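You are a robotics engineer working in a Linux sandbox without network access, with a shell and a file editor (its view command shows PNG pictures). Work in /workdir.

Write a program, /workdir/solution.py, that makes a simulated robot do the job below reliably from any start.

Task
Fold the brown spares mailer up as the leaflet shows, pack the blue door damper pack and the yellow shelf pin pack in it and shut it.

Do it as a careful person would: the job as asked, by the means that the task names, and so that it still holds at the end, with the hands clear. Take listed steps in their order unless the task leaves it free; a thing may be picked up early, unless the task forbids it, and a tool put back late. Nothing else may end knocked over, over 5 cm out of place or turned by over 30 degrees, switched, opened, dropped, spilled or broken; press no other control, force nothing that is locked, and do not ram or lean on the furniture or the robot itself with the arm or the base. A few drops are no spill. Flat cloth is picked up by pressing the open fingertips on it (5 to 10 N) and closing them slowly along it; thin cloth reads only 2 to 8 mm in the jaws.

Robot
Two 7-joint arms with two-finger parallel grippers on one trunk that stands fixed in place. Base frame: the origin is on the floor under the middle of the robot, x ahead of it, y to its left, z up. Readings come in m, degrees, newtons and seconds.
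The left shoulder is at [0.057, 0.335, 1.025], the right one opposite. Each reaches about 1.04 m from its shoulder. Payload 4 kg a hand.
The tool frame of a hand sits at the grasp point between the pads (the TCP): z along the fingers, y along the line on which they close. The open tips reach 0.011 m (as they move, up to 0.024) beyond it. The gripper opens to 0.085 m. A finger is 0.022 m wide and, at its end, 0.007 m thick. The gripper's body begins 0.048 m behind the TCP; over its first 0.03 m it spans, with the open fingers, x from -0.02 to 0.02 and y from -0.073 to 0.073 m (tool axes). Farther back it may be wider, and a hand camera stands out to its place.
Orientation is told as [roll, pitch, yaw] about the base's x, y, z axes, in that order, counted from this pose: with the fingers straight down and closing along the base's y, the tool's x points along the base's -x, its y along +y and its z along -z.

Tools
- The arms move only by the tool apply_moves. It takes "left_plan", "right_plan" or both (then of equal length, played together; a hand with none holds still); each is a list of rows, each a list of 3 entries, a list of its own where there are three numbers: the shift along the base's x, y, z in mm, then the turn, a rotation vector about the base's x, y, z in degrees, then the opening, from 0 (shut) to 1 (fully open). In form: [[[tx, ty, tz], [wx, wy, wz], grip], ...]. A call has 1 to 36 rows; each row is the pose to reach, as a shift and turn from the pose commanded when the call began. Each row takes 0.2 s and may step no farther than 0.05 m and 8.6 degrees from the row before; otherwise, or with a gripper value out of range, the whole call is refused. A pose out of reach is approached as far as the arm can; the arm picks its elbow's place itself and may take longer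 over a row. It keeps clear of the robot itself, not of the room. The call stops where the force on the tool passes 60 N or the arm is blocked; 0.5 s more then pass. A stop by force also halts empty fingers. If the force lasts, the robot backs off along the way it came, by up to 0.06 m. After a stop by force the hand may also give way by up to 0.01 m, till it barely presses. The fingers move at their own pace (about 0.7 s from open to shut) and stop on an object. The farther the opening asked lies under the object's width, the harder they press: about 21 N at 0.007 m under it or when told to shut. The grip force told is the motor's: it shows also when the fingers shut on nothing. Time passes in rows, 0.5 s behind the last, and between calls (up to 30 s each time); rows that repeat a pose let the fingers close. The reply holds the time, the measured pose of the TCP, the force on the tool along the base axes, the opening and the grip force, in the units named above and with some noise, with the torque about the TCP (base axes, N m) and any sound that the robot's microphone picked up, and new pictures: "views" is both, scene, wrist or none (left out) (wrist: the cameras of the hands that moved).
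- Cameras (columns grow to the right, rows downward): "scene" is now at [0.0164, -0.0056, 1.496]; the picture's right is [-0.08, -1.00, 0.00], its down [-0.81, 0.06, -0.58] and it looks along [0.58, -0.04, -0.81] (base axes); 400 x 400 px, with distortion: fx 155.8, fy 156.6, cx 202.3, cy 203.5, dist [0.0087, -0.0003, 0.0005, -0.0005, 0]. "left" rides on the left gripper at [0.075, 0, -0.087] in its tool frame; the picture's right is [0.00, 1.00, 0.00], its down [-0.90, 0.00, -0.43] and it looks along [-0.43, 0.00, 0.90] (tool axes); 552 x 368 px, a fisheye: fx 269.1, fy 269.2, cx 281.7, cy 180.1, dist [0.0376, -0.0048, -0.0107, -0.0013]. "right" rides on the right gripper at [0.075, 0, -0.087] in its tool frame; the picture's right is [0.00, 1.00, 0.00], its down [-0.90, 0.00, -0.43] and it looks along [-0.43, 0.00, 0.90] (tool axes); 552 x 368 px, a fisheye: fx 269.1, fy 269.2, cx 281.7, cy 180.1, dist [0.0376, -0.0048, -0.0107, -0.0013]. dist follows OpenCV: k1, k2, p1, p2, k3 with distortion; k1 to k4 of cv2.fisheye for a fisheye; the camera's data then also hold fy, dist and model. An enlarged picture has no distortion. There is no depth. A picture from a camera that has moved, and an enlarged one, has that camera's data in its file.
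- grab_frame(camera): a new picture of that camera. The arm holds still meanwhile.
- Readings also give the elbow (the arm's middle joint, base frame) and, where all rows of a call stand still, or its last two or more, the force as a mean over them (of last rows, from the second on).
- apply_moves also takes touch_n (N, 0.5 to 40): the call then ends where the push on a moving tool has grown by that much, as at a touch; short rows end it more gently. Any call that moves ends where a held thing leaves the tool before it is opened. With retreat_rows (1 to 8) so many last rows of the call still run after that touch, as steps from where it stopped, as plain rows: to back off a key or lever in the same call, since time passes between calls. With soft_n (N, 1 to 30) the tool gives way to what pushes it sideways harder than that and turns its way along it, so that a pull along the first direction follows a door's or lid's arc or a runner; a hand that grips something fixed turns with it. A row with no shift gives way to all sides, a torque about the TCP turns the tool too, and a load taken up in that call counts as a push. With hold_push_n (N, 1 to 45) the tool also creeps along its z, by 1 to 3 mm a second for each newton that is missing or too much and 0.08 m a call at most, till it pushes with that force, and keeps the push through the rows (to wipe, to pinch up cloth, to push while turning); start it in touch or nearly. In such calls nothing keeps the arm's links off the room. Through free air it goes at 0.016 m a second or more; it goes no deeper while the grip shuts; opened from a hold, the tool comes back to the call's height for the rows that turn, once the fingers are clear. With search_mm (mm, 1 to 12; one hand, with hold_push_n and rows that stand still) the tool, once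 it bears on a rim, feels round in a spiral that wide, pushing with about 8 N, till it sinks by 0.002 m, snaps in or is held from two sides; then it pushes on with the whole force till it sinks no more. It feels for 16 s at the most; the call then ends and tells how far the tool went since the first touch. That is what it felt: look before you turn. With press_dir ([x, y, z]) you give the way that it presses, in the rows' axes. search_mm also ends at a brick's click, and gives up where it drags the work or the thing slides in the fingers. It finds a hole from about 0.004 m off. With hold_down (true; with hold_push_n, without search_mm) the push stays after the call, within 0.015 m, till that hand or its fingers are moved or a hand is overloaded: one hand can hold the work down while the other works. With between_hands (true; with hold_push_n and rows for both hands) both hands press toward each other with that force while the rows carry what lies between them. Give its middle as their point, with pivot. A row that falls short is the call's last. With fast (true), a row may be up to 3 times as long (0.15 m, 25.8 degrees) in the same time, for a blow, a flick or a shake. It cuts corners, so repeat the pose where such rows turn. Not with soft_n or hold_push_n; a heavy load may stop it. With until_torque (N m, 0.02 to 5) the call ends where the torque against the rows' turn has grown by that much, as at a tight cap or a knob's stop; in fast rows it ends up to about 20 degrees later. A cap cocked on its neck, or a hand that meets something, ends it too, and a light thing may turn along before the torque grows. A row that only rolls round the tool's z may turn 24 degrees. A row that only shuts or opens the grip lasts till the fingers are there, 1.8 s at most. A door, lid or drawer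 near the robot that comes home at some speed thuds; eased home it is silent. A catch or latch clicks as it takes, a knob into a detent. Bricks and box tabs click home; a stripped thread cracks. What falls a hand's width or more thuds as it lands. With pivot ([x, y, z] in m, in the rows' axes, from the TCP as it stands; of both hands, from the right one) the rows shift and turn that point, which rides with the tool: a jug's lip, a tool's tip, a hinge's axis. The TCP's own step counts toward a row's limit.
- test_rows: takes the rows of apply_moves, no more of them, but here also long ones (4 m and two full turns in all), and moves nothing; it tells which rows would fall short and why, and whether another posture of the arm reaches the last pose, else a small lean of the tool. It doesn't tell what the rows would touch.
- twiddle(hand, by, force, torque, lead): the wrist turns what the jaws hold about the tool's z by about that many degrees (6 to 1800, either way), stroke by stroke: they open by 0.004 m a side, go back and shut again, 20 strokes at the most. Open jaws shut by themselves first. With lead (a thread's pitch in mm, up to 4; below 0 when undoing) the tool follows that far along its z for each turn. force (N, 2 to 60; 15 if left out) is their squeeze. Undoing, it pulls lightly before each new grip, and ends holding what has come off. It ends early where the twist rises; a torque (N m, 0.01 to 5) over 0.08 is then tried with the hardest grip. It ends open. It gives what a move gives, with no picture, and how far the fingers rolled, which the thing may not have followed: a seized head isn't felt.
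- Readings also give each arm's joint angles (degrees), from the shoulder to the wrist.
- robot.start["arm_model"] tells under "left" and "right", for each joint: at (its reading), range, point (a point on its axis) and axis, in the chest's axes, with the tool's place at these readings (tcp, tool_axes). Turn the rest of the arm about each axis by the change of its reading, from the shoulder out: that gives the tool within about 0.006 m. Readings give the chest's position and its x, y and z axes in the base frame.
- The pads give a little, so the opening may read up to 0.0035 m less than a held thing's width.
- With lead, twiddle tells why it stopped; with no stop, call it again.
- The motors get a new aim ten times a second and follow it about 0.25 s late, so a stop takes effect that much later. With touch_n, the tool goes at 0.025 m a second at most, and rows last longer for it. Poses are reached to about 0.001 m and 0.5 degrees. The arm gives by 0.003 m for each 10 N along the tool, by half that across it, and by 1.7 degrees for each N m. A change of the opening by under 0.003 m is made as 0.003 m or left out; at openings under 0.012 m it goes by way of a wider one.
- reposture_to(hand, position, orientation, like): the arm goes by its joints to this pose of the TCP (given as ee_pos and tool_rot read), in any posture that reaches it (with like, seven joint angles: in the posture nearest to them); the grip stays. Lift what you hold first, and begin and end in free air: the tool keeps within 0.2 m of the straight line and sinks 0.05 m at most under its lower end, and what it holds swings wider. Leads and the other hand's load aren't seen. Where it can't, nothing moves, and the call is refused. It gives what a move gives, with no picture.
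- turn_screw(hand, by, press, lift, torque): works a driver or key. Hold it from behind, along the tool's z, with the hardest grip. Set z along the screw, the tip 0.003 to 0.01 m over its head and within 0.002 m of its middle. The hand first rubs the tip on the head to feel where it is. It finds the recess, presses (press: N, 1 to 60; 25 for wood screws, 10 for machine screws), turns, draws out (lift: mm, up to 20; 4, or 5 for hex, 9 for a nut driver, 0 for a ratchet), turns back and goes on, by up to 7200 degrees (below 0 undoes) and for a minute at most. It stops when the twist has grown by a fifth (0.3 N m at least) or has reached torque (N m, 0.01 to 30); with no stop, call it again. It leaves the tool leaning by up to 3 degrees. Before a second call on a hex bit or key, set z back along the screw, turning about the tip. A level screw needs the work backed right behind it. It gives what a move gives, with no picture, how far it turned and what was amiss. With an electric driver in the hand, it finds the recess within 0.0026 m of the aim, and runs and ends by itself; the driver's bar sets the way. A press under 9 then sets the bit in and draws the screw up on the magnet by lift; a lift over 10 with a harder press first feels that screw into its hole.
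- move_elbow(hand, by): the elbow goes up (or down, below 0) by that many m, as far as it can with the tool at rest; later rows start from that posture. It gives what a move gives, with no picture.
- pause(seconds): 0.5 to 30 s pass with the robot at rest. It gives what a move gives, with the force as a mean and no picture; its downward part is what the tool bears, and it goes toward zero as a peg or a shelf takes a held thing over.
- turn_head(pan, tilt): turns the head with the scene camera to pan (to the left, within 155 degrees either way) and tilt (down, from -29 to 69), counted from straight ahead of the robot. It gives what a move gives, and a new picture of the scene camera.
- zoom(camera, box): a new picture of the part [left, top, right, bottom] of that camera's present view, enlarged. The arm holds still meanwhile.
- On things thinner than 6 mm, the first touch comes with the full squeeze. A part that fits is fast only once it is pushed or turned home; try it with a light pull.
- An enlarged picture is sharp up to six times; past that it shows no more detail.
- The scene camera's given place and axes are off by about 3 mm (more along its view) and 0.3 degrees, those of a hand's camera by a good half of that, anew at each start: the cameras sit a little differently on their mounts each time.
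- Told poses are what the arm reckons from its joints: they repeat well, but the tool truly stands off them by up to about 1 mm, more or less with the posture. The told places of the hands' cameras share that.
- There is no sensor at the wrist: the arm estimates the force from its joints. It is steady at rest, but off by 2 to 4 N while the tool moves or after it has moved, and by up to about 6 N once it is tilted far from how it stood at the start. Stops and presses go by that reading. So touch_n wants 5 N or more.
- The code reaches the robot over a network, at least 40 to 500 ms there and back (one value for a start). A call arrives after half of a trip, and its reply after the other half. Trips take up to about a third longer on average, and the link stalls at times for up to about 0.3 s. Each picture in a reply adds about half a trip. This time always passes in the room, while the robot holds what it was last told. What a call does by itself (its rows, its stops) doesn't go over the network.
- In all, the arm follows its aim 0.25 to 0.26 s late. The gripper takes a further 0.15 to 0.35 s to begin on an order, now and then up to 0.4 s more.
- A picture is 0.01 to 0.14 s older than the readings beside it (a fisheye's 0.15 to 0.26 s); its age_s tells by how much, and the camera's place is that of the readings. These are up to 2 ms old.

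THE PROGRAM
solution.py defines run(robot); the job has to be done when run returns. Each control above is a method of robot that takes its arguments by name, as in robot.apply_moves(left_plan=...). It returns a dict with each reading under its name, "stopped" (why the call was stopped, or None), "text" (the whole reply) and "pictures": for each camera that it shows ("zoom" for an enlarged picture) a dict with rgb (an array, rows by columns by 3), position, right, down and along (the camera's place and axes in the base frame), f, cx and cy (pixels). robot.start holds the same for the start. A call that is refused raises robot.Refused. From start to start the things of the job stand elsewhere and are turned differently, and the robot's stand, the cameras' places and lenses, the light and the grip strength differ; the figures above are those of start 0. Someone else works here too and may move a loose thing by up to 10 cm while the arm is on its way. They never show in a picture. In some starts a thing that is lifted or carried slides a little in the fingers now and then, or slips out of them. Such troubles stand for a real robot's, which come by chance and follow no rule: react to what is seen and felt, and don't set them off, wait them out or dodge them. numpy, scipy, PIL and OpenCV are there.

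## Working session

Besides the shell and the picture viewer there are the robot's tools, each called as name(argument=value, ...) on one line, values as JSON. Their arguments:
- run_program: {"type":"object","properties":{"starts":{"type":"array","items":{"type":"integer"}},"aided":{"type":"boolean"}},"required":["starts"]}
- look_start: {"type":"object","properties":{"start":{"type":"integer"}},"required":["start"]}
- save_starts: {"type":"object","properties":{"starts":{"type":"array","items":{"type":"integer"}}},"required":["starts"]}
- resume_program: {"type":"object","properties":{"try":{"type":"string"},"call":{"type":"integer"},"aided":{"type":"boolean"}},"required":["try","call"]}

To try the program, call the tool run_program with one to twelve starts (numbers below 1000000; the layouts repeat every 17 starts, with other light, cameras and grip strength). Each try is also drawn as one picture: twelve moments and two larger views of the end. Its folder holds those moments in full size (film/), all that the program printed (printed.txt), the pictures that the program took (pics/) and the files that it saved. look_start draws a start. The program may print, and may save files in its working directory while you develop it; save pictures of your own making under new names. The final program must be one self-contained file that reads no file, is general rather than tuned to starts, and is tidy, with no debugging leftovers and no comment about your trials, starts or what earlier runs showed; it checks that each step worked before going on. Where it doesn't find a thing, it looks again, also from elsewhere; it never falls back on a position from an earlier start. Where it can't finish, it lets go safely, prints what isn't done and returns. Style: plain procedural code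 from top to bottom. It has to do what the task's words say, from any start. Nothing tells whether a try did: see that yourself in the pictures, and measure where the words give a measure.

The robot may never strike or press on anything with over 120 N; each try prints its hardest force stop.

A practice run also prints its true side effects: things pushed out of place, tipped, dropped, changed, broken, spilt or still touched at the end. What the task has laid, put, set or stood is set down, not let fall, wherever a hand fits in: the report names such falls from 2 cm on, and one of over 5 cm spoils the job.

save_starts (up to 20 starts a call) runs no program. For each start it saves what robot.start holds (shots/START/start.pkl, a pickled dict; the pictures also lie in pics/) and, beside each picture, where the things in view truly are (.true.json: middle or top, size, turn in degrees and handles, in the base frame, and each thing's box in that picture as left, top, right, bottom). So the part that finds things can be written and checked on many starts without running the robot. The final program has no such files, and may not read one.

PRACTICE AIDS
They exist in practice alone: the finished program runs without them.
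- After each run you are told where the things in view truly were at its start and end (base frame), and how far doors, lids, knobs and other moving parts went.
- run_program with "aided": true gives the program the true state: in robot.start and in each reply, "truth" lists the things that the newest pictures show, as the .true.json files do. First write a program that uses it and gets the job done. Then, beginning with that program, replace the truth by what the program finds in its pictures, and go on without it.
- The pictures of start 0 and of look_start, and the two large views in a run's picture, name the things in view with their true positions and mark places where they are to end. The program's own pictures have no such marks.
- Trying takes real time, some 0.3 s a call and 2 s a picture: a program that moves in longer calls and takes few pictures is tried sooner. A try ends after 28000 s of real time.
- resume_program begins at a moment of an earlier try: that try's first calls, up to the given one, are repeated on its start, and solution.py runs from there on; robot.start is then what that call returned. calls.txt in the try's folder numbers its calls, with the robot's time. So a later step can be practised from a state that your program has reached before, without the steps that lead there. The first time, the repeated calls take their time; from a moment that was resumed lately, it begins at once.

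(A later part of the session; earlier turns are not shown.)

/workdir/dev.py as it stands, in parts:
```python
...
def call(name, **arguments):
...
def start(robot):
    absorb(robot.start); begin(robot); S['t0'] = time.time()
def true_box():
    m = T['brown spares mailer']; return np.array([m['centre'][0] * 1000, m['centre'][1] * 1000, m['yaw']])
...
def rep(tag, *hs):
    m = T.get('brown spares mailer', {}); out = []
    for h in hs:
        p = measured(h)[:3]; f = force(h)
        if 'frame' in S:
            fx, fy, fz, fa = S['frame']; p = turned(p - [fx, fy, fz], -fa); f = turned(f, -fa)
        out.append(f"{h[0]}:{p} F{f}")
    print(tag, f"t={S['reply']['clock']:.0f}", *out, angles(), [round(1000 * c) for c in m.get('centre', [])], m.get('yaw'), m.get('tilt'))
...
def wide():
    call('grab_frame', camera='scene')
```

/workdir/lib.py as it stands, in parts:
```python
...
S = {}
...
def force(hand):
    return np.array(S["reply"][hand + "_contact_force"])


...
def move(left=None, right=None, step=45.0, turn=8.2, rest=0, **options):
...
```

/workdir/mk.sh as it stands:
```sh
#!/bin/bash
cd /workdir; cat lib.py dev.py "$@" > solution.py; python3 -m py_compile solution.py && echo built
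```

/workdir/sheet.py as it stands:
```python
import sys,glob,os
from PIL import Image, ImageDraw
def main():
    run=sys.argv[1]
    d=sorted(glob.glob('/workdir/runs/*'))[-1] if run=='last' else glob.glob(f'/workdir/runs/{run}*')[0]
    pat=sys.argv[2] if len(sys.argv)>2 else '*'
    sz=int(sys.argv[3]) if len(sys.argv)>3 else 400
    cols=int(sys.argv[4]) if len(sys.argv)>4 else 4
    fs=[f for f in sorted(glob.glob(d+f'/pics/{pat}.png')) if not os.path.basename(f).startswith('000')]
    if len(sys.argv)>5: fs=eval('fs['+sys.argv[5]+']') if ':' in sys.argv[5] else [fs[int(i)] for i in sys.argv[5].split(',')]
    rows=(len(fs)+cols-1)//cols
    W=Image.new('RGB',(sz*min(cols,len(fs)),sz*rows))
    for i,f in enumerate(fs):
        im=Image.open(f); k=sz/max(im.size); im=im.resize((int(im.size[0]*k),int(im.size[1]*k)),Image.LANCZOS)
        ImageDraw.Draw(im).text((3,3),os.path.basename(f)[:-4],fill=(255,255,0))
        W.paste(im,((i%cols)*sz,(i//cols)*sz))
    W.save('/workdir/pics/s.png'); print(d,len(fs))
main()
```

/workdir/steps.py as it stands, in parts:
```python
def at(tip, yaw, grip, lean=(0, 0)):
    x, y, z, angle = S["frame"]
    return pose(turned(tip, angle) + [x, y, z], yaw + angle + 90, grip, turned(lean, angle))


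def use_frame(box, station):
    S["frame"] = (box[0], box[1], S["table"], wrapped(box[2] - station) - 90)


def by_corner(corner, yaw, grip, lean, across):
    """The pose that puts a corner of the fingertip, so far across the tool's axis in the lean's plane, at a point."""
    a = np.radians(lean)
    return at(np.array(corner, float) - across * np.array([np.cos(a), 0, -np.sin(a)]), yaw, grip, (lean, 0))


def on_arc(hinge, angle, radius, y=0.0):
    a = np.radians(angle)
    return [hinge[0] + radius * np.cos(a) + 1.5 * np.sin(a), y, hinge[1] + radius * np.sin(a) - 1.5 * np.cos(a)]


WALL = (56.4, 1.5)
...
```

resume_program(try="017_start16", call=42, aided=true)

```text
start 16: the program ran to its end; ended at 157 s after 33 calls; force stops 0; side effects: spares box is still touched; spares box left inner is still touched; picture: runs/018_start16/film.png
truly, at the start (base frame, m): brown spares mailer middle [0.507, -0.06, 0.731], turned 1.0 degrees; blue door damper pack middle [0.81, -0.031, 0.738], turned -29.0 degrees; brown spares mailer inside top [0.507, -0.056, 0.733], turned 1.0 degrees; yellow shelf pin pack middle [0.802, 0.067, 0.738], turned -17.0 degrees; mailer leaflet middle [0.55, 0.333, 0.987], turned 0.0 degrees; brown spares mailer tuck flap middle [0.502, 0.191, 0.731], turned to -0.0 degrees (shut 90.0, open 0.0); brown spares mailer lid middle [0.504, 0.111, 0.731], turned to -0.0 degrees (shut 90.0, open 0.0); brown spares mailer right lid wing middle [0.607, 0.114, 0.731], turned to 0.0 degrees (shut 90.0, open 0.0); brown spares mailer left lid wing middle [0.4, 0.109, 0.731], turned to 0.0 degrees (shut 90.0, open 0.0); brown spares mailer back wall middle [0.505, 0.027, 0.731], turned to -0.0 degrees (shut 90.0, open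 0.0); brown spares mailer front wall middle [0.509, -0.145, 0.731], turned to 0.0 degrees (shut 90.0, open 0.0); brown spares mailer right back ear middle [0.62, 0.027, 0.731], turned to 0.0 degrees (shut 90.0, open 0.0); brown spares mailer left back ear middle [0.391, 0.023, 0.731], turned to 0.0 degrees (shut 90.0, open 0.0); brown spares mailer left front ear middle [0.394, -0.147, 0.731], turned to -0.0 degrees (shut 90.0, open 0.0); brown spares mailer right front ear middle [0.624, -0.142, 0.731], turned to -0.0 degrees (shut 90.0, open 0.0); brown spares mailer left outer wall middle [0.384, -0.062, 0.731], turned to -0.0 degrees (shut 90.0, open 0.0)
truly, at the end (base frame, m): brown spares mailer middle [0.484, -0.048, 0.731], turned 91.0 degrees; blue door damper pack middle [0.81, -0.031, 0.738], turned -29.0 degrees; brown spares mailer inside top [0.48, -0.048, 0.733], turned 91.0 degrees; yellow shelf pin pack middle [0.802, 0.067, 0.738], turned -17.0 degrees; brown spares mailer left inner wall middle [0.486, -0.157, 0.814], turned to 35.4 degrees (shut 90.0, open 0.0); brown spares mailer front wall middle [0.553, -0.048, 0.758], turned to 66.1 degrees (shut 90.0, open 0.0); brown spares mailer left wall top middle [0.486, -0.172, 0.786], turned to 25.4 degrees (shut 90.0, open 0.0); brown spares mailer right outer wall middle [0.483, 0.075, 0.732], turned to 0.1 degrees (shut 90.0, open 0.0); brown spares mailer back wall middle [0.415, -0.049, 0.758], turned to 64.6 degrees (shut 90.0, open 0.0); brown spares mailer right front ear middle [0.555, 0.067, 0.755], turned to -11.5 degrees (shut 90.0, open 0.0); brown spares mailer left back ear middle [0.439, -0.14, 0.768], turned to 86.5 degrees (shut 90.0, open 0.0); brown spares mailer left front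 ear middle [0.531, -0.139, 0.767], turned to 87.0 degrees (shut 90.0, open 0.0); brown spares mailer left outer wall middle [0.486, -0.157, 0.757], turned to 59.9 degrees (shut 90.0, open 0.0); brown spares mailer right back ear middle [0.411, 0.065, 0.756], turned to -7.7 degrees (shut 90.0, open 0.0); brown spares mailer left lid wing middle [0.38, -0.153, 0.835], turned to 0.1 degrees (shut 90.0, open 0.0); brown spares mailer right wall top middle [0.482, 0.107, 0.732], turned to -0.4 degrees (shut 90.0, open 0.0)
truly, parts that move: brown spares mailer tuck flap turns from 90 (shut) to 0 (open) degrees: -0 at the start, -0 to 3.7 on the way, 1.1 at the end; brown spares mailer lid turns from 90 (shut) to 0 (open) degrees: -0 at the start, -0.2 to 13.1 on the way, -0.2 at the end; brown spares mailer right lid wing turns from 90 (shut) to 0 (open) degrees: 0 at the start, 0 to 0.2 on the way, 0.2 at the end; brown spares mailer left lid wing turns from 90 (shut) to 0 (open) degrees: 0 at the start, 0 to 0.1 on the way, 0.1 at the end; brown spares mailer back wall turns from 90 (shut) to 0 (open) degrees: -0 at the start, -0 to 146 on the way, 64.6 at the end; brown spares mailer front wall turns from 90 (shut) to 0 (open) degrees: 0 at the start, 0 to 90.1 on the way, 66.1 at the end; brown spares mailer right back ear turns from 90 (shut) to 0 (open) degrees: 0 at the start, -16.3 to 0.2 on the way, -7.7 at the end; brown spares mailer left back ear turns from 90 (shut) to 0 (open) degrees: 0 at the start, -16.4 to 163.9 on the way, 86.5 at the end
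ear 90 t=113 r:[95.4 27.5 20.1] F[ 0.8 -3.9  0.9] BW=70 FW=82 LBE=-8 LFE=88 RBE=-8 RFE=-12 [482, -48, 731] 90.0 0
ear max t=116 r:[60.8 42.1 19.6] F[-0.2 -5.   2.1] BW=70 FW=66 LBE=-8 LFE=164 RBE=-8 RFE=-12 [482, -48, 731] 90.0 0
ear done t=119 BW=70 FW=66 LFE=87 RBE=-8 RFE=-12 [482, -48, 731] 90.0 0
ear 90 t=124 r:[ 95.6 -26.1  20. ] F[-0.1 -3.4  0.8] BW=84 FW=66 LBE=88 LFE=87 RBE=-8 RFE=-12 [483, -48, 731] 91.0 0
ear max t=126 r:[ 61.4 -41.3  20. ] F[-0.4 -2.3  0.2] BW=62 FW=66 LBE=164 LFE=87 RBE=-8 RFE=-12 [483, -48, 731] 91.0 0
ear done t=129 BW=62 FW=66 LBE=86 LFE=87 RBE=-8 RFE=-12 [483, -48, 731] 91.0 0
flap 45 t=134 l:[-36.7   5.6   4.9] F[-4.4 -3.9 21.3] r:[192.7   0.8  49.7] F[ 0.8 -2.1  0.6] BW=62 FW=66 LBE=86 LFE=87 LIW=7 LOW=41 LWT=8 RBE=-8 RFE=-12 [483, -48, 731] 91.0 0
flap 90 t=136 l:[-36.7   5.7   4.9] F[-4.3 -3.8 21.5] r:[119.6   0.9  81.8] F[-0.2 -2.5  1.1] BW=62 FW=66 LBE=87 LFE=87 LIW=6 LOW=85 LWT=7 RBE=-8 RFE=-12 [483, -48, 731] 91.0 0
roll (70, 98, 55, 45) 54.8 t=138 r:[89.7  0.9 78.3] F[ 0.9 -2.6  1.1] BW=62 FW=66 LBE=108 LFE=111 LIW=9 LOW=98 LWT=11 RBE=-8 RFE=-12 [483, -48, 731] 91.0 0
roll (56, 80, 53, 37) 52.4 t=141 r:[76.9  1.1 64. ] F[-0.4 -2.9  3.7] BW=62 FW=66 LBE=112 LFE=115 LIW=14 LOW=99 LWT=38 RBE=-8 RFE=-12 [483, -48, 731] 91.0 0
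roll (50, 62, 50, 23) 50.0 t=144 r:[72.8  1.  54. ] F[-1.8 -2.2  6. ] BW=62 FW=66 LBE=118 LFE=124 LIW=29 LOW=101 LWT=51 RBE=-8 RFE=-12 [483, -48, 731] 91.0 0
roll (55, 42, 42, 14) 44.4 t=146 r:[70.5  1.4 51. ] F[-0.9 -7.7 27.4] BW=63 FW=66 LBE=119 LFE=131 LIW=54 LOW=103 LWT=39 RBE=-8 RFE=-12 [483, -48, 731] 91.0 0
roll (66, 28, 30, 4) 34.0 t=149 r:[67.   1.5 53.8] F[ -7.6 -13.1  49.2] BW=64 FW=65 LBE=119 LFE=131 LIW=62 LOW=103 LWT=34 RBE=-8 RFE=-12 [483, -48, 731] 91.0 0
roll (80, 24, 15, 0) 32.4 t=150 r:[67.5  1.7 53.8] F[-16.4 -13.9  53. ] BW=64 FW=65 LBE=118 LFE=130 LIW=63 LOW=102 LWT=34 RBE=-8 RFE=-12 [483, -49, 731] 91.0 0
roll (90, 24, 0, 0) 32.0 t=152 r:[68.1  1.7 53.4] F[-20.  -12.1  50.5] BW=64 FW=66 LBE=118 LFE=129 LIW=65 LOW=101 LWT=33 RBE=-8 RFE=-12 [484, -49, 731] 91.0 0
   > STOP stopped in row 3 (right hand): the held thing left the tool; the commanded pose is now the measured one
flap done t=156 BW=65 FW=66 LBE=87 LFE=87 LIW=35 LOW=60 LWT=25 RBE=-8 RFE=-12 [484, -48, 731] 91.0 0
155.0256805419922
```

```bash
cd /workdir; python3 sheet.py last '*zoom' 400 4
```

```text
/workdir/runs/018_start16 12
```

View /workdir/pics/s.png

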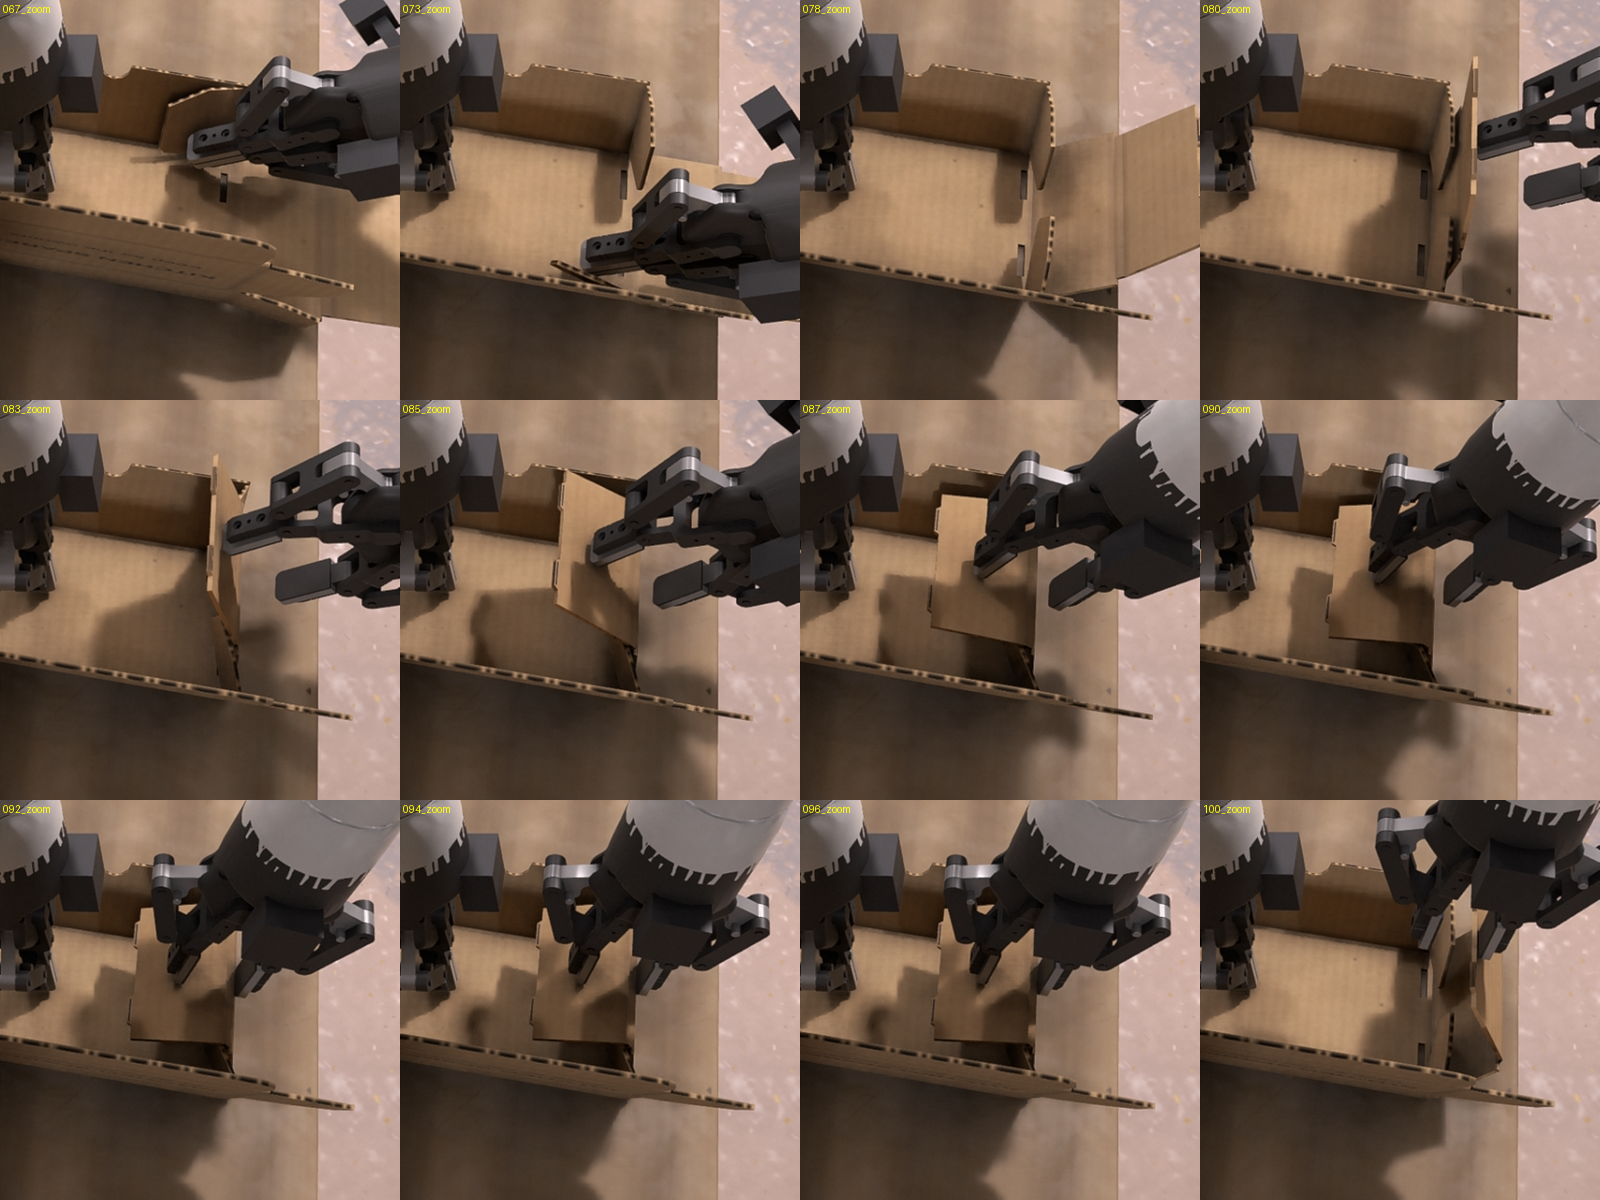

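```bash
cd /workdir
cat > e5.py <<'E'

def run(robot):
    start(robot); S['table'] = 730; edge = -197; wide()
    use_frame(true_box(), 180)
    hold = lambda z: at([0, -158, z + 3.8], 0, 1, (0, -20))
    spot = lambda x, z, lean=30: by_corner([x, -20, z], -270, 1, lean, -11)
    push = lambda angle, r=48, lean=30: by_corner(on_arc(WALL, angle, r, -20), -270, 1, lean, -11)
    move(right=[spot(200, 110), spot(310, 60), spot(305, -28)], left=[at([-150, -100, 170], 0, 1), hold(100), hold(100)])
    move(left=[hold(12)])
    move(left=[hold(-13)], right=[spot(264, -28)], step=12)
    move(right=[push(a, 207) for a in range(0, 101, 10)] + [push(98, 150), push(96, 90), push(96, 50), push(110, 50), push(122, 52, 20), push(132, 52, 10)], step=25); rep('132', 'left', 'right')
    for a in range(140, 186, 5):
        move(right=[push(a, 55, 5)], step=10); rep(f'{a}', 'right')
        if force('right')[2] > 45: break
    call('grab_frame', camera='right'); call('grab_frame', camera='left')
    call('pause', seconds=5); rep('pause', 'right')
    for a in (150, 130, 110, 100, 90, 80, 70):
        move(right=[push(a, 50, 30 if a < 120 else 15)]); rep(f'{a}', 'right')
    move(right=[spot(130, 50), spot(190, 260, 0)])
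    move(left=[hold(20), hold(110), at([-230, -60, 170], 0, 1)]); rep('back done')
    print(time.time() - S['t0'])
E
./mk.sh steps.py e5.py
```

```text
built
```

resume_program(try="016_start16", call=19, aided=true)

```text
start 16: the program ran to its end; ended at 101 s after 28 calls; force stops 0; side effects: none; picture: runs/019_start16/film.png
truly, at the start (base frame, m): brown spares mailer middle [0.507, -0.06, 0.731], turned 1.0 degrees; blue door damper pack middle [0.81, -0.031, 0.738], turned -29.0 degrees; brown spares mailer inside top [0.507, -0.056, 0.733], turned 1.0 degrees; yellow shelf pin pack middle [0.802, 0.067, 0.738], turned -17.0 degrees; mailer leaflet middle [0.55, 0.333, 0.987], turned 0.0 degrees; brown spares mailer tuck flap middle [0.502, 0.191, 0.731], turned to -0.0 degrees (shut 90.0, open 0.0); brown spares mailer lid middle [0.504, 0.111, 0.731], turned to -0.0 degrees (shut 90.0, open 0.0); brown spares mailer right lid wing middle [0.607, 0.114, 0.731], turned to 0.0 degrees (shut 90.0, open 0.0); brown spares mailer left lid wing middle [0.4, 0.109, 0.731], turned to 0.0 degrees (shut 90.0, open 0.0); brown spares mailer back wall middle [0.505, 0.027, 0.731], turned to -0.0 degrees (shut 90.0, open 0.0); brown spares mailer front wall middle [0.509, -0.145, 0.731], turned to 0.0 degrees (shut 90.0, open 0.0); brown spares mailer right back ear middle [0.62, 0.027, 0.731], turned to 0.0 degrees (shut 90.0, open 0.0); brown spares mailer left back ear middle [0.391, 0.023, 0.731], turned to 0.0 degrees (shut 90.0, open 0.0); brown spares mailer left front ear middle [0.394, -0.147, 0.731], turned to -0.0 degrees (shut 90.0, open 0.0); brown spares mailer right front ear middle [0.624, -0.142, 0.731], turned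 to -0.0 degrees (shut 90.0, open 0.0); brown spares mailer left outer wall middle [0.384, -0.062, 0.731], turned to -0.0 degrees (shut 90.0, open 0.0)
truly, at the end (base frame, m): brown spares mailer middle [0.46, -0.114, 0.732], turned -180.0 degrees; blue door damper pack middle [0.81, -0.031, 0.738], turned -29.0 degrees; brown spares mailer inside top [0.46, -0.118, 0.733], turned -180.0 degrees; yellow shelf pin pack middle [0.802, 0.067, 0.738], turned -17.0 degrees; brown spares mailer tuck flap middle [0.46, -0.133, 0.923], turned to 1.1 degrees (shut 90.0, open 0.0); brown spares mailer right front ear middle [0.345, -0.042, 0.755], turned to -12.1 degrees (shut 90.0, open 0.0); brown spares mailer front wall middle [0.46, -0.046, 0.758], turned to 66.0 degrees (shut 90.0, open 0.0); brown spares mailer lid middle [0.46, -0.149, 0.843], turned to 0.2 degrees (shut 90.0, open 0.0); brown spares mailer right lid wing middle [0.357, -0.15, 0.844], turned to 0.1 degrees (shut 90.0, open 0.0); mailer leaflet middle [0.55, 0.333, 0.987], turned 0.0 degrees; brown spares mailer left lid wing middle [0.564, -0.148, 0.844], turned to 0.1 degrees (shut 90.0, open 0.0); brown spares mailer left front ear middle [0.574, -0.041, 0.755], turned to -12.0 degrees (shut 90.0, open 0.0); brown spares mailer back wall middle [0.46, -0.165, 0.761], turned to 100.9 degrees (shut 90.0, open 0.0); brown spares mailer right back ear middle [0.353, -0.184, 0.762], turned to -44.8 degrees (shut 90.0, open 0.0); brown spares mailer right outer wall middle [0.337, -0.115, 0.732], turned to 0.0 degrees (shut 90.0, open 0.0); brown spares mailer left back ear middle [0.568, -0.182, 0.762], turned to -44.8 degrees (shut 90.0, open 0.0)
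truly, parts that move: brown spares mailer tuck flap turns from 90 (shut) to 0 (open) degrees: -0 at the start, -0 to 1.1 on the way, 1.1 at the end; brown spares mailer lid turns from 90 (shut) to 0 (open) degrees: -0 at the start, -10.8 to 0.4 on the way, 0.2 at the end; brown spares mailer right lid wing turns from 90 (shut) to 0 (open) degrees: 0 at the start, 0 to 0.2 on the way, 0.1 at the end; brown spares mailer left lid wing turns from 90 (shut) to 0 (open) degrees: 0 at the start, 0 to 0.1 on the way, 0.1 at the end; brown spares mailer back wall turns from 90 (shut) to 0 (open) degrees: -0 at the start, -0 to 164 on the way, 100.9 at the end; brown spares mailer front wall turns from 90 (shut) to 0 (open) degrees: 0 at the start, 0 to 75 on the way, 66 at the end; brown spares mailer right back ear turns from 90 (shut) to 0 (open) degrees: 0 at the start, -78.8 to 0.2 on the way, -44.8 at the end; brown spares mailer left back ear turns from 90 (shut) to 0 (open) degrees: 0 at the start, -78.8 to 0 on the way, -44.8 at the end
132 t=69 l:[   0.8 -157.5    5.3] F[-6.5 -1.1 30.5] r:[ 35.1 -21.2  37.8] F[1.8 0.1 1. ] BW=132 FW=75 RFE=-12 TF=1 [460, -115, 732] -180.0 0
140 t=70 r:[ 30.1 -20.9  36.6] F[ 6.8 -0.2  3.8] BW=137 FW=75 LBE=-2 RBE=-2 RFE=-12 TF=1 [460, -115, 732] -180.0 0
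145 t=71 r:[ 28.4 -20.9  34.1] F[ 9.  -1.3  6.8] BW=140 FW=75 LBE=-6 RBE=-6 RFE=-12 TF=1 [460, -114, 732] -180.0 0
150 t=72 r:[ 26.6 -20.7  32. ] F[10.4 -2.4 10.8] BW=143 FW=75 LBE=-12 RBE=-12 RFE=-12 TF=1 [460, -114, 731] -180.0 0
155 t=74 r:[ 24.6 -20.8  29.9] F[14.  -2.9 16. ] BW=146 FW=75 LBE=-19 RBE=-19 RFE=-12 TF=1 [460, -114, 731] -180.0 0
160 t=75 r:[ 23.4 -20.8  27.8] F[15.8 -3.2 20.3] BW=149 FW=75 LBE=-26 RBE=-26 RFE=-12 TF=1 [460, -114, 731] -179.0 0
165 t=76 r:[ 22.1 -20.6  25.7] F[16.4 -4.  25.1] BW=151 FW=75 LBE=-34 RBE=-34 RFE=-12 [460, -114, 731] -179.0 0
170 t=77 r:[ 20.6 -20.5  22.7] F[16.2 -5.  28.7] BW=155 FW=75 LBE=-47 RBE=-47 RFE=-12 [460, -114, 731] -179.0 0
175 t=78 r:[ 18.3 -20.6  17.5] F[12.2 -4.  26.9] BW=161 FW=66 LBE=-70 lid=-6 RBE=-70 RFE=-12 [460, -114, 731] -179.0 0
180 t=79 r:[ 17.8 -20.5  15.9] F[13.9 -4.7 35.8] BW=163 FW=66 LBE=-78 lid=-9 RBE=-78 RFE=-12 [461, -114, 731] -179.0 0
185 t=80 r:[ 17.5 -20.5  15.1] F[15.1 -6.7 44.4] BW=164 FW=66 LBE=-79 lid=-11 RBE=-79 RFE=-12 [461, -114, 731] -179.0 0
pause t=87 r:[ 17.4 -20.1  15. ] F[14.8 -5.9 44.1] BW=164 FW=66 LBE=-79 lid=-11 RBE=-79 RFE=-12 [461, -114, 731] -179.0 0
150 t=88 r:[ 24.9 -21.1  24.8] F[ 0.2 -0.2  1.2] BW=149 FW=66 LBE=-49 RBE=-49 RFE=-12 [461, -114, 732] -179.0 0
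130 t=90 r:[ 36.6 -20.5  37.1] F[ 0.5 -0.3  0.6] BW=130 FW=66 LBE=-45 RBE=-45 RFE=-12 TF=1 [461, -114, 732] -179.0 0
110 t=91 r:[ 50.  -20.4  43.2] F[-2.  -0.7  0.9] BW=110 FW=66 LBE=-45 RBE=-45 RFE=-12 TF=1 [461, -114, 732] -179.0 0
100 t=92 r:[ 59.5 -20.3  45.3] F[-1.6 -0.7  2.3] BW=101 FW=66 LBE=-45 RBE=-45 RFE=-12 TF=1 [461, -114, 732] -179.0 0
90 t=93 r:[ 67.6 -20.7  45.2] F[-0.6 -1.4 -0.2] BW=101 FW=66 LBE=-45 RBE=-45 RFE=-12 TF=1 [461, -114, 732] -179.0 0
80 t=94 r:[ 76.7 -20.7  44.8] F[-2.6 -1.3  0.6] BW=101 FW=66 LBE=-45 RBE=-45 RFE=-12 TF=1 [461, -114, 732] -179.0 0
70 t=95 r:[ 84.8 -20.9  42.3] F[-2.5 -1.7  0.6] BW=101 FW=66 LBE=-45 RBE=-45 RFE=-12 TF=1 [461, -114, 732] -179.0 0
back done t=101 BW=101 FW=66 LBE=-45 RBE=-45 RFE=-12 TF=1 [460, -114, 732] -180.0 0
123.4541072845459
```

```bash
cd /workdir && ls && cat lib.py && cat dev.py
```

```text
__pycache__
dev.py
e1.py
e2.py
e3.py
e4.py
e5.py
e6.py
film.py
geo.py
lg.sh
lib.py
mk.sh
ortho.py
pics
runs
sheet.py
shots
solution.py
start0
steps.py
tl.py
xlib.py
import numpy as np
import cv2
from scipy.spatial.transform import Rotation

HANDS = ("left", "right")
DOWN = np.diag([-1.0, 1.0, -1.0])
S = {}


def turned(v, degrees):
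    c, s = np.cos(np.radians(degrees)), np.sin(np.radians(degrees))
    return np.array([c * v[0] - s * v[1], s * v[0] + c * v[1], *v[2:]], float)


def wrapped(degrees):
    return (degrees + 180.0) % 360.0 - 180.0


def pose(tip, yaw, grip, lean=(0, 0)):
    return np.array([*tip, *lean, yaw, grip], float)


def tip_length(grip):
    s = np.clip((grip * 42.5 + 7.7) / 57.15, 0, 1)
    return 24 - 25.36 * (0.9909 - np.sqrt(1 - s * s))


def tool_of(p):
    axes = (Rotation.from_rotvec([-p[4], p[3], 0], degrees=True)
            * Rotation.from_euler("z", p[5], degrees=True)).as_matrix() @ DOWN
    return p[:3] - axes[:, 2] * tip_length(p[6]), axes


def measured(hand):
    reply, aim = S["reply"], S["aim"][hand]
    axes = Rotation.from_euler("xyz", reply[hand + "_tool_rot"], degrees=True).as_matrix() @ DOWN
    back = -axes[:, 2]
    lean = back[:2] * np.degrees(np.arccos(min(back[2], 1))) / max(np.hypot(*back[:2]), 1e-9)
    upright = Rotation.from_rotvec([lean[1], -lean[0], 0], degrees=True).as_matrix() @ axes
    yaw = np.degrees(np.arctan2(-upright[1, 0], -upright[0, 0]))
    tip = np.array(reply[hand + "_ee_pos"]) * 1000 + axes[:, 2] * tip_length(aim[6])
    return pose(tip, aim[5] + wrapped(yaw - aim[5]), aim[6], lean)


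def force(hand):
    return np.array(S["reply"][hand + "_contact_force"])


def width(hand):
    return S["reply"][hand + "_gripper_width"] * 1000


def call(name, **arguments):
    S["reply"] = getattr(S["robot"], name)(**arguments)
    return S["reply"]


def begin(robot):
    S.update(robot=robot, reply=robot.start, aim={})
    for hand, sign in zip(HANDS, (-1, 1)):
        yaw = sign * (robot.start[hand + "_joint angles"][6] - 145)
        S["aim"][hand] = pose((0, 0, 0), yaw, min(1, width(hand) / 85))
        S["aim"][hand] = measured(hand)


def move(left=None, right=None, step=45.0, turn=8.2, rest=0, **options):
    paths = {h: w for h, w in zip(HANDS, (left, right)) if w is not None}
    now = {h: S["aim"][h] for h in paths}
    rows = []
    for i in range(max(map(len, paths.values()))):
        goal = {h: w[min(i, len(w) - 1)] for h, w in paths.items()}
        count = 1
        while True:
            leg = [{h: now[h] + (goal[h] - now[h]) * j / count for h in paths} for j in range(count + 1)]
            worst = 0
            for h in paths:
                places, axes = zip(*(tool_of(row[h]) for row in leg))
                turns = Rotation.from_matrix(np.array(axes))
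                worst = max(worst, np.linalg.norm(np.diff(places, axis=0), axis=1).max() / step,
                            np.degrees((turns[1:] * turns[:-1].inv()).magnitude().max()) / turn)
            if worst <= 1.0001:
                break
            count = max(count + 1, int(count * worst))
        rows += leg[1:]
        now = goal
    rows += rows[-1:] * rest
    while rows:
        plans, count = {}, min(36, len(rows))
        for h in paths:
            place0, axes0 = tool_of(S["aim"][h])
            plans[h] = []
            for row in rows[:count]:
                place, axes = tool_of(row[h])
                spin = Rotation.from_matrix(axes @ axes0.T).as_rotvec(degrees=True)
                if np.linalg.norm(spin) > 168:
                    break
                plans[h].append([(place - place0).tolist(), spin.tolist(), float(np.clip(row[h][6], 0, 1))])
            count = len(plans[h])
        reply = call("apply_moves", **{h + "_plan": plans[h][:count] for h in paths}, **options)
        for h in paths:
            S["aim"][h] = rows[count - 1][h]
            if reply["stopped"] or "hold_push_n" in options:
                S["aim"][h] = measured(h)
        if reply["stopped"]:
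            return False
        rows = rows[count:]
    return True


def shifted(hand, by=(0, 0, 0), grip=None):
    p = S["aim"][hand].copy()
    p[:3] += by
    if grip is not None:
        p[2] -= tip_length(grip) - tip_length(p[6])
        p[6] = grip
    return p


# ---- development helpers
import time, pickle
np.set_printoptions(precision=1, suppress=True, linewidth=200)
T = {}
def absorb(r):
    for t in r.get('truth', []) or []:
        T[t['name'].replace('brown spares mailer ', '')] = t
    for c, p in (r.get('pictures') or {}).items(): S['pic_' + c] = p
def call(name, **arguments):
    r = S["reply"] = getattr(S["robot"], name)(**arguments)
    absorb(r)
    S['n'] = S.get('n', 0) + 1
    if 'left_elbow' in r:
        with open('log.txt', 'a') as f:
            print(S['n'], name, f"{r['clock']:.1f}", *[f"{h[0]} {np.round(measured(h)[:6]).astype(int)} el {np.round(np.array(r[h + '_elbow']) * 1000).astype(int)} j {np.round(r[h + '_joint angles']).astype(int)}" for h in HANDS], file=f)
    if name == 'apply_moves':
        extra = ' '.join(l for l in r['text'].split('\n') if not l.startswith(('left_', 'right_', 'chest', 'head', 'clock', 'left joint', 'right joint'))).strip()
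        if r['stopped'] or extra: print('   >', 'STOP' if r['stopped'] else '', extra[:S.get('vl', 200)])
    return r
def start(robot):
    absorb(robot.start); begin(robot); S['t0'] = time.time()
def true_box():
    m = T['brown spares mailer']; return np.array([m['centre'][0] * 1000, m['centre'][1] * 1000, m['yaw']])
def short(n): return ''.join(w[0] for w in n.split()).upper() if n != 'lid' else 'lid'
def angles():
    seen = {t['name'].replace('brown spares mailer ', ''): t for t in S['reply'].get('truth', []) or []}
    return ' '.join(f"{short(n)}={t['now']:.0f}" for n, t in sorted(seen.items()) if 'now' in t and abs(t['now']) > 0.6)
def rep(tag, *hs):
    m = T.get('brown spares mailer', {}); out = []
    for h in hs:
        p = measured(h)[:3]; f = force(h)
        if 'frame' in S:
            fx, fy, fz, fa = S['frame']; p = turned(p - [fx, fy, fz], -fa); f = turned(f, -fa)
        out.append(f"{h[0]}:{p} F{f}")
    print(tag, f"t={S['reply']['clock']:.0f}", *out, angles(), [round(1000 * c) for c in m.get('centre', [])], m.get('yaw'), m.get('tilt'))
def snap(at=(0, 0, 30), size=200):
    p = S['pic_scene']; fx, fy, fz, fa = S['frame']; X = (np.array([fx, fy, fz]) + turned(at, fa)) / 1000
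    d = X - p['position']; z = d @ p['along']; u = p['cx'] + p['f'] * (d @ p['right']) / z; v = p['cy'] + p['f'] * (d @ p['down']) / z
    w = p['f'] * size / 1000 / z
    call('zoom', camera='scene', box=[float(max(0, u - w)), float(max(0, v - w)), float(min(400, u + w)), float(min(400, v + w))])
def wide():
    call('grab_frame', camera='scene')
```

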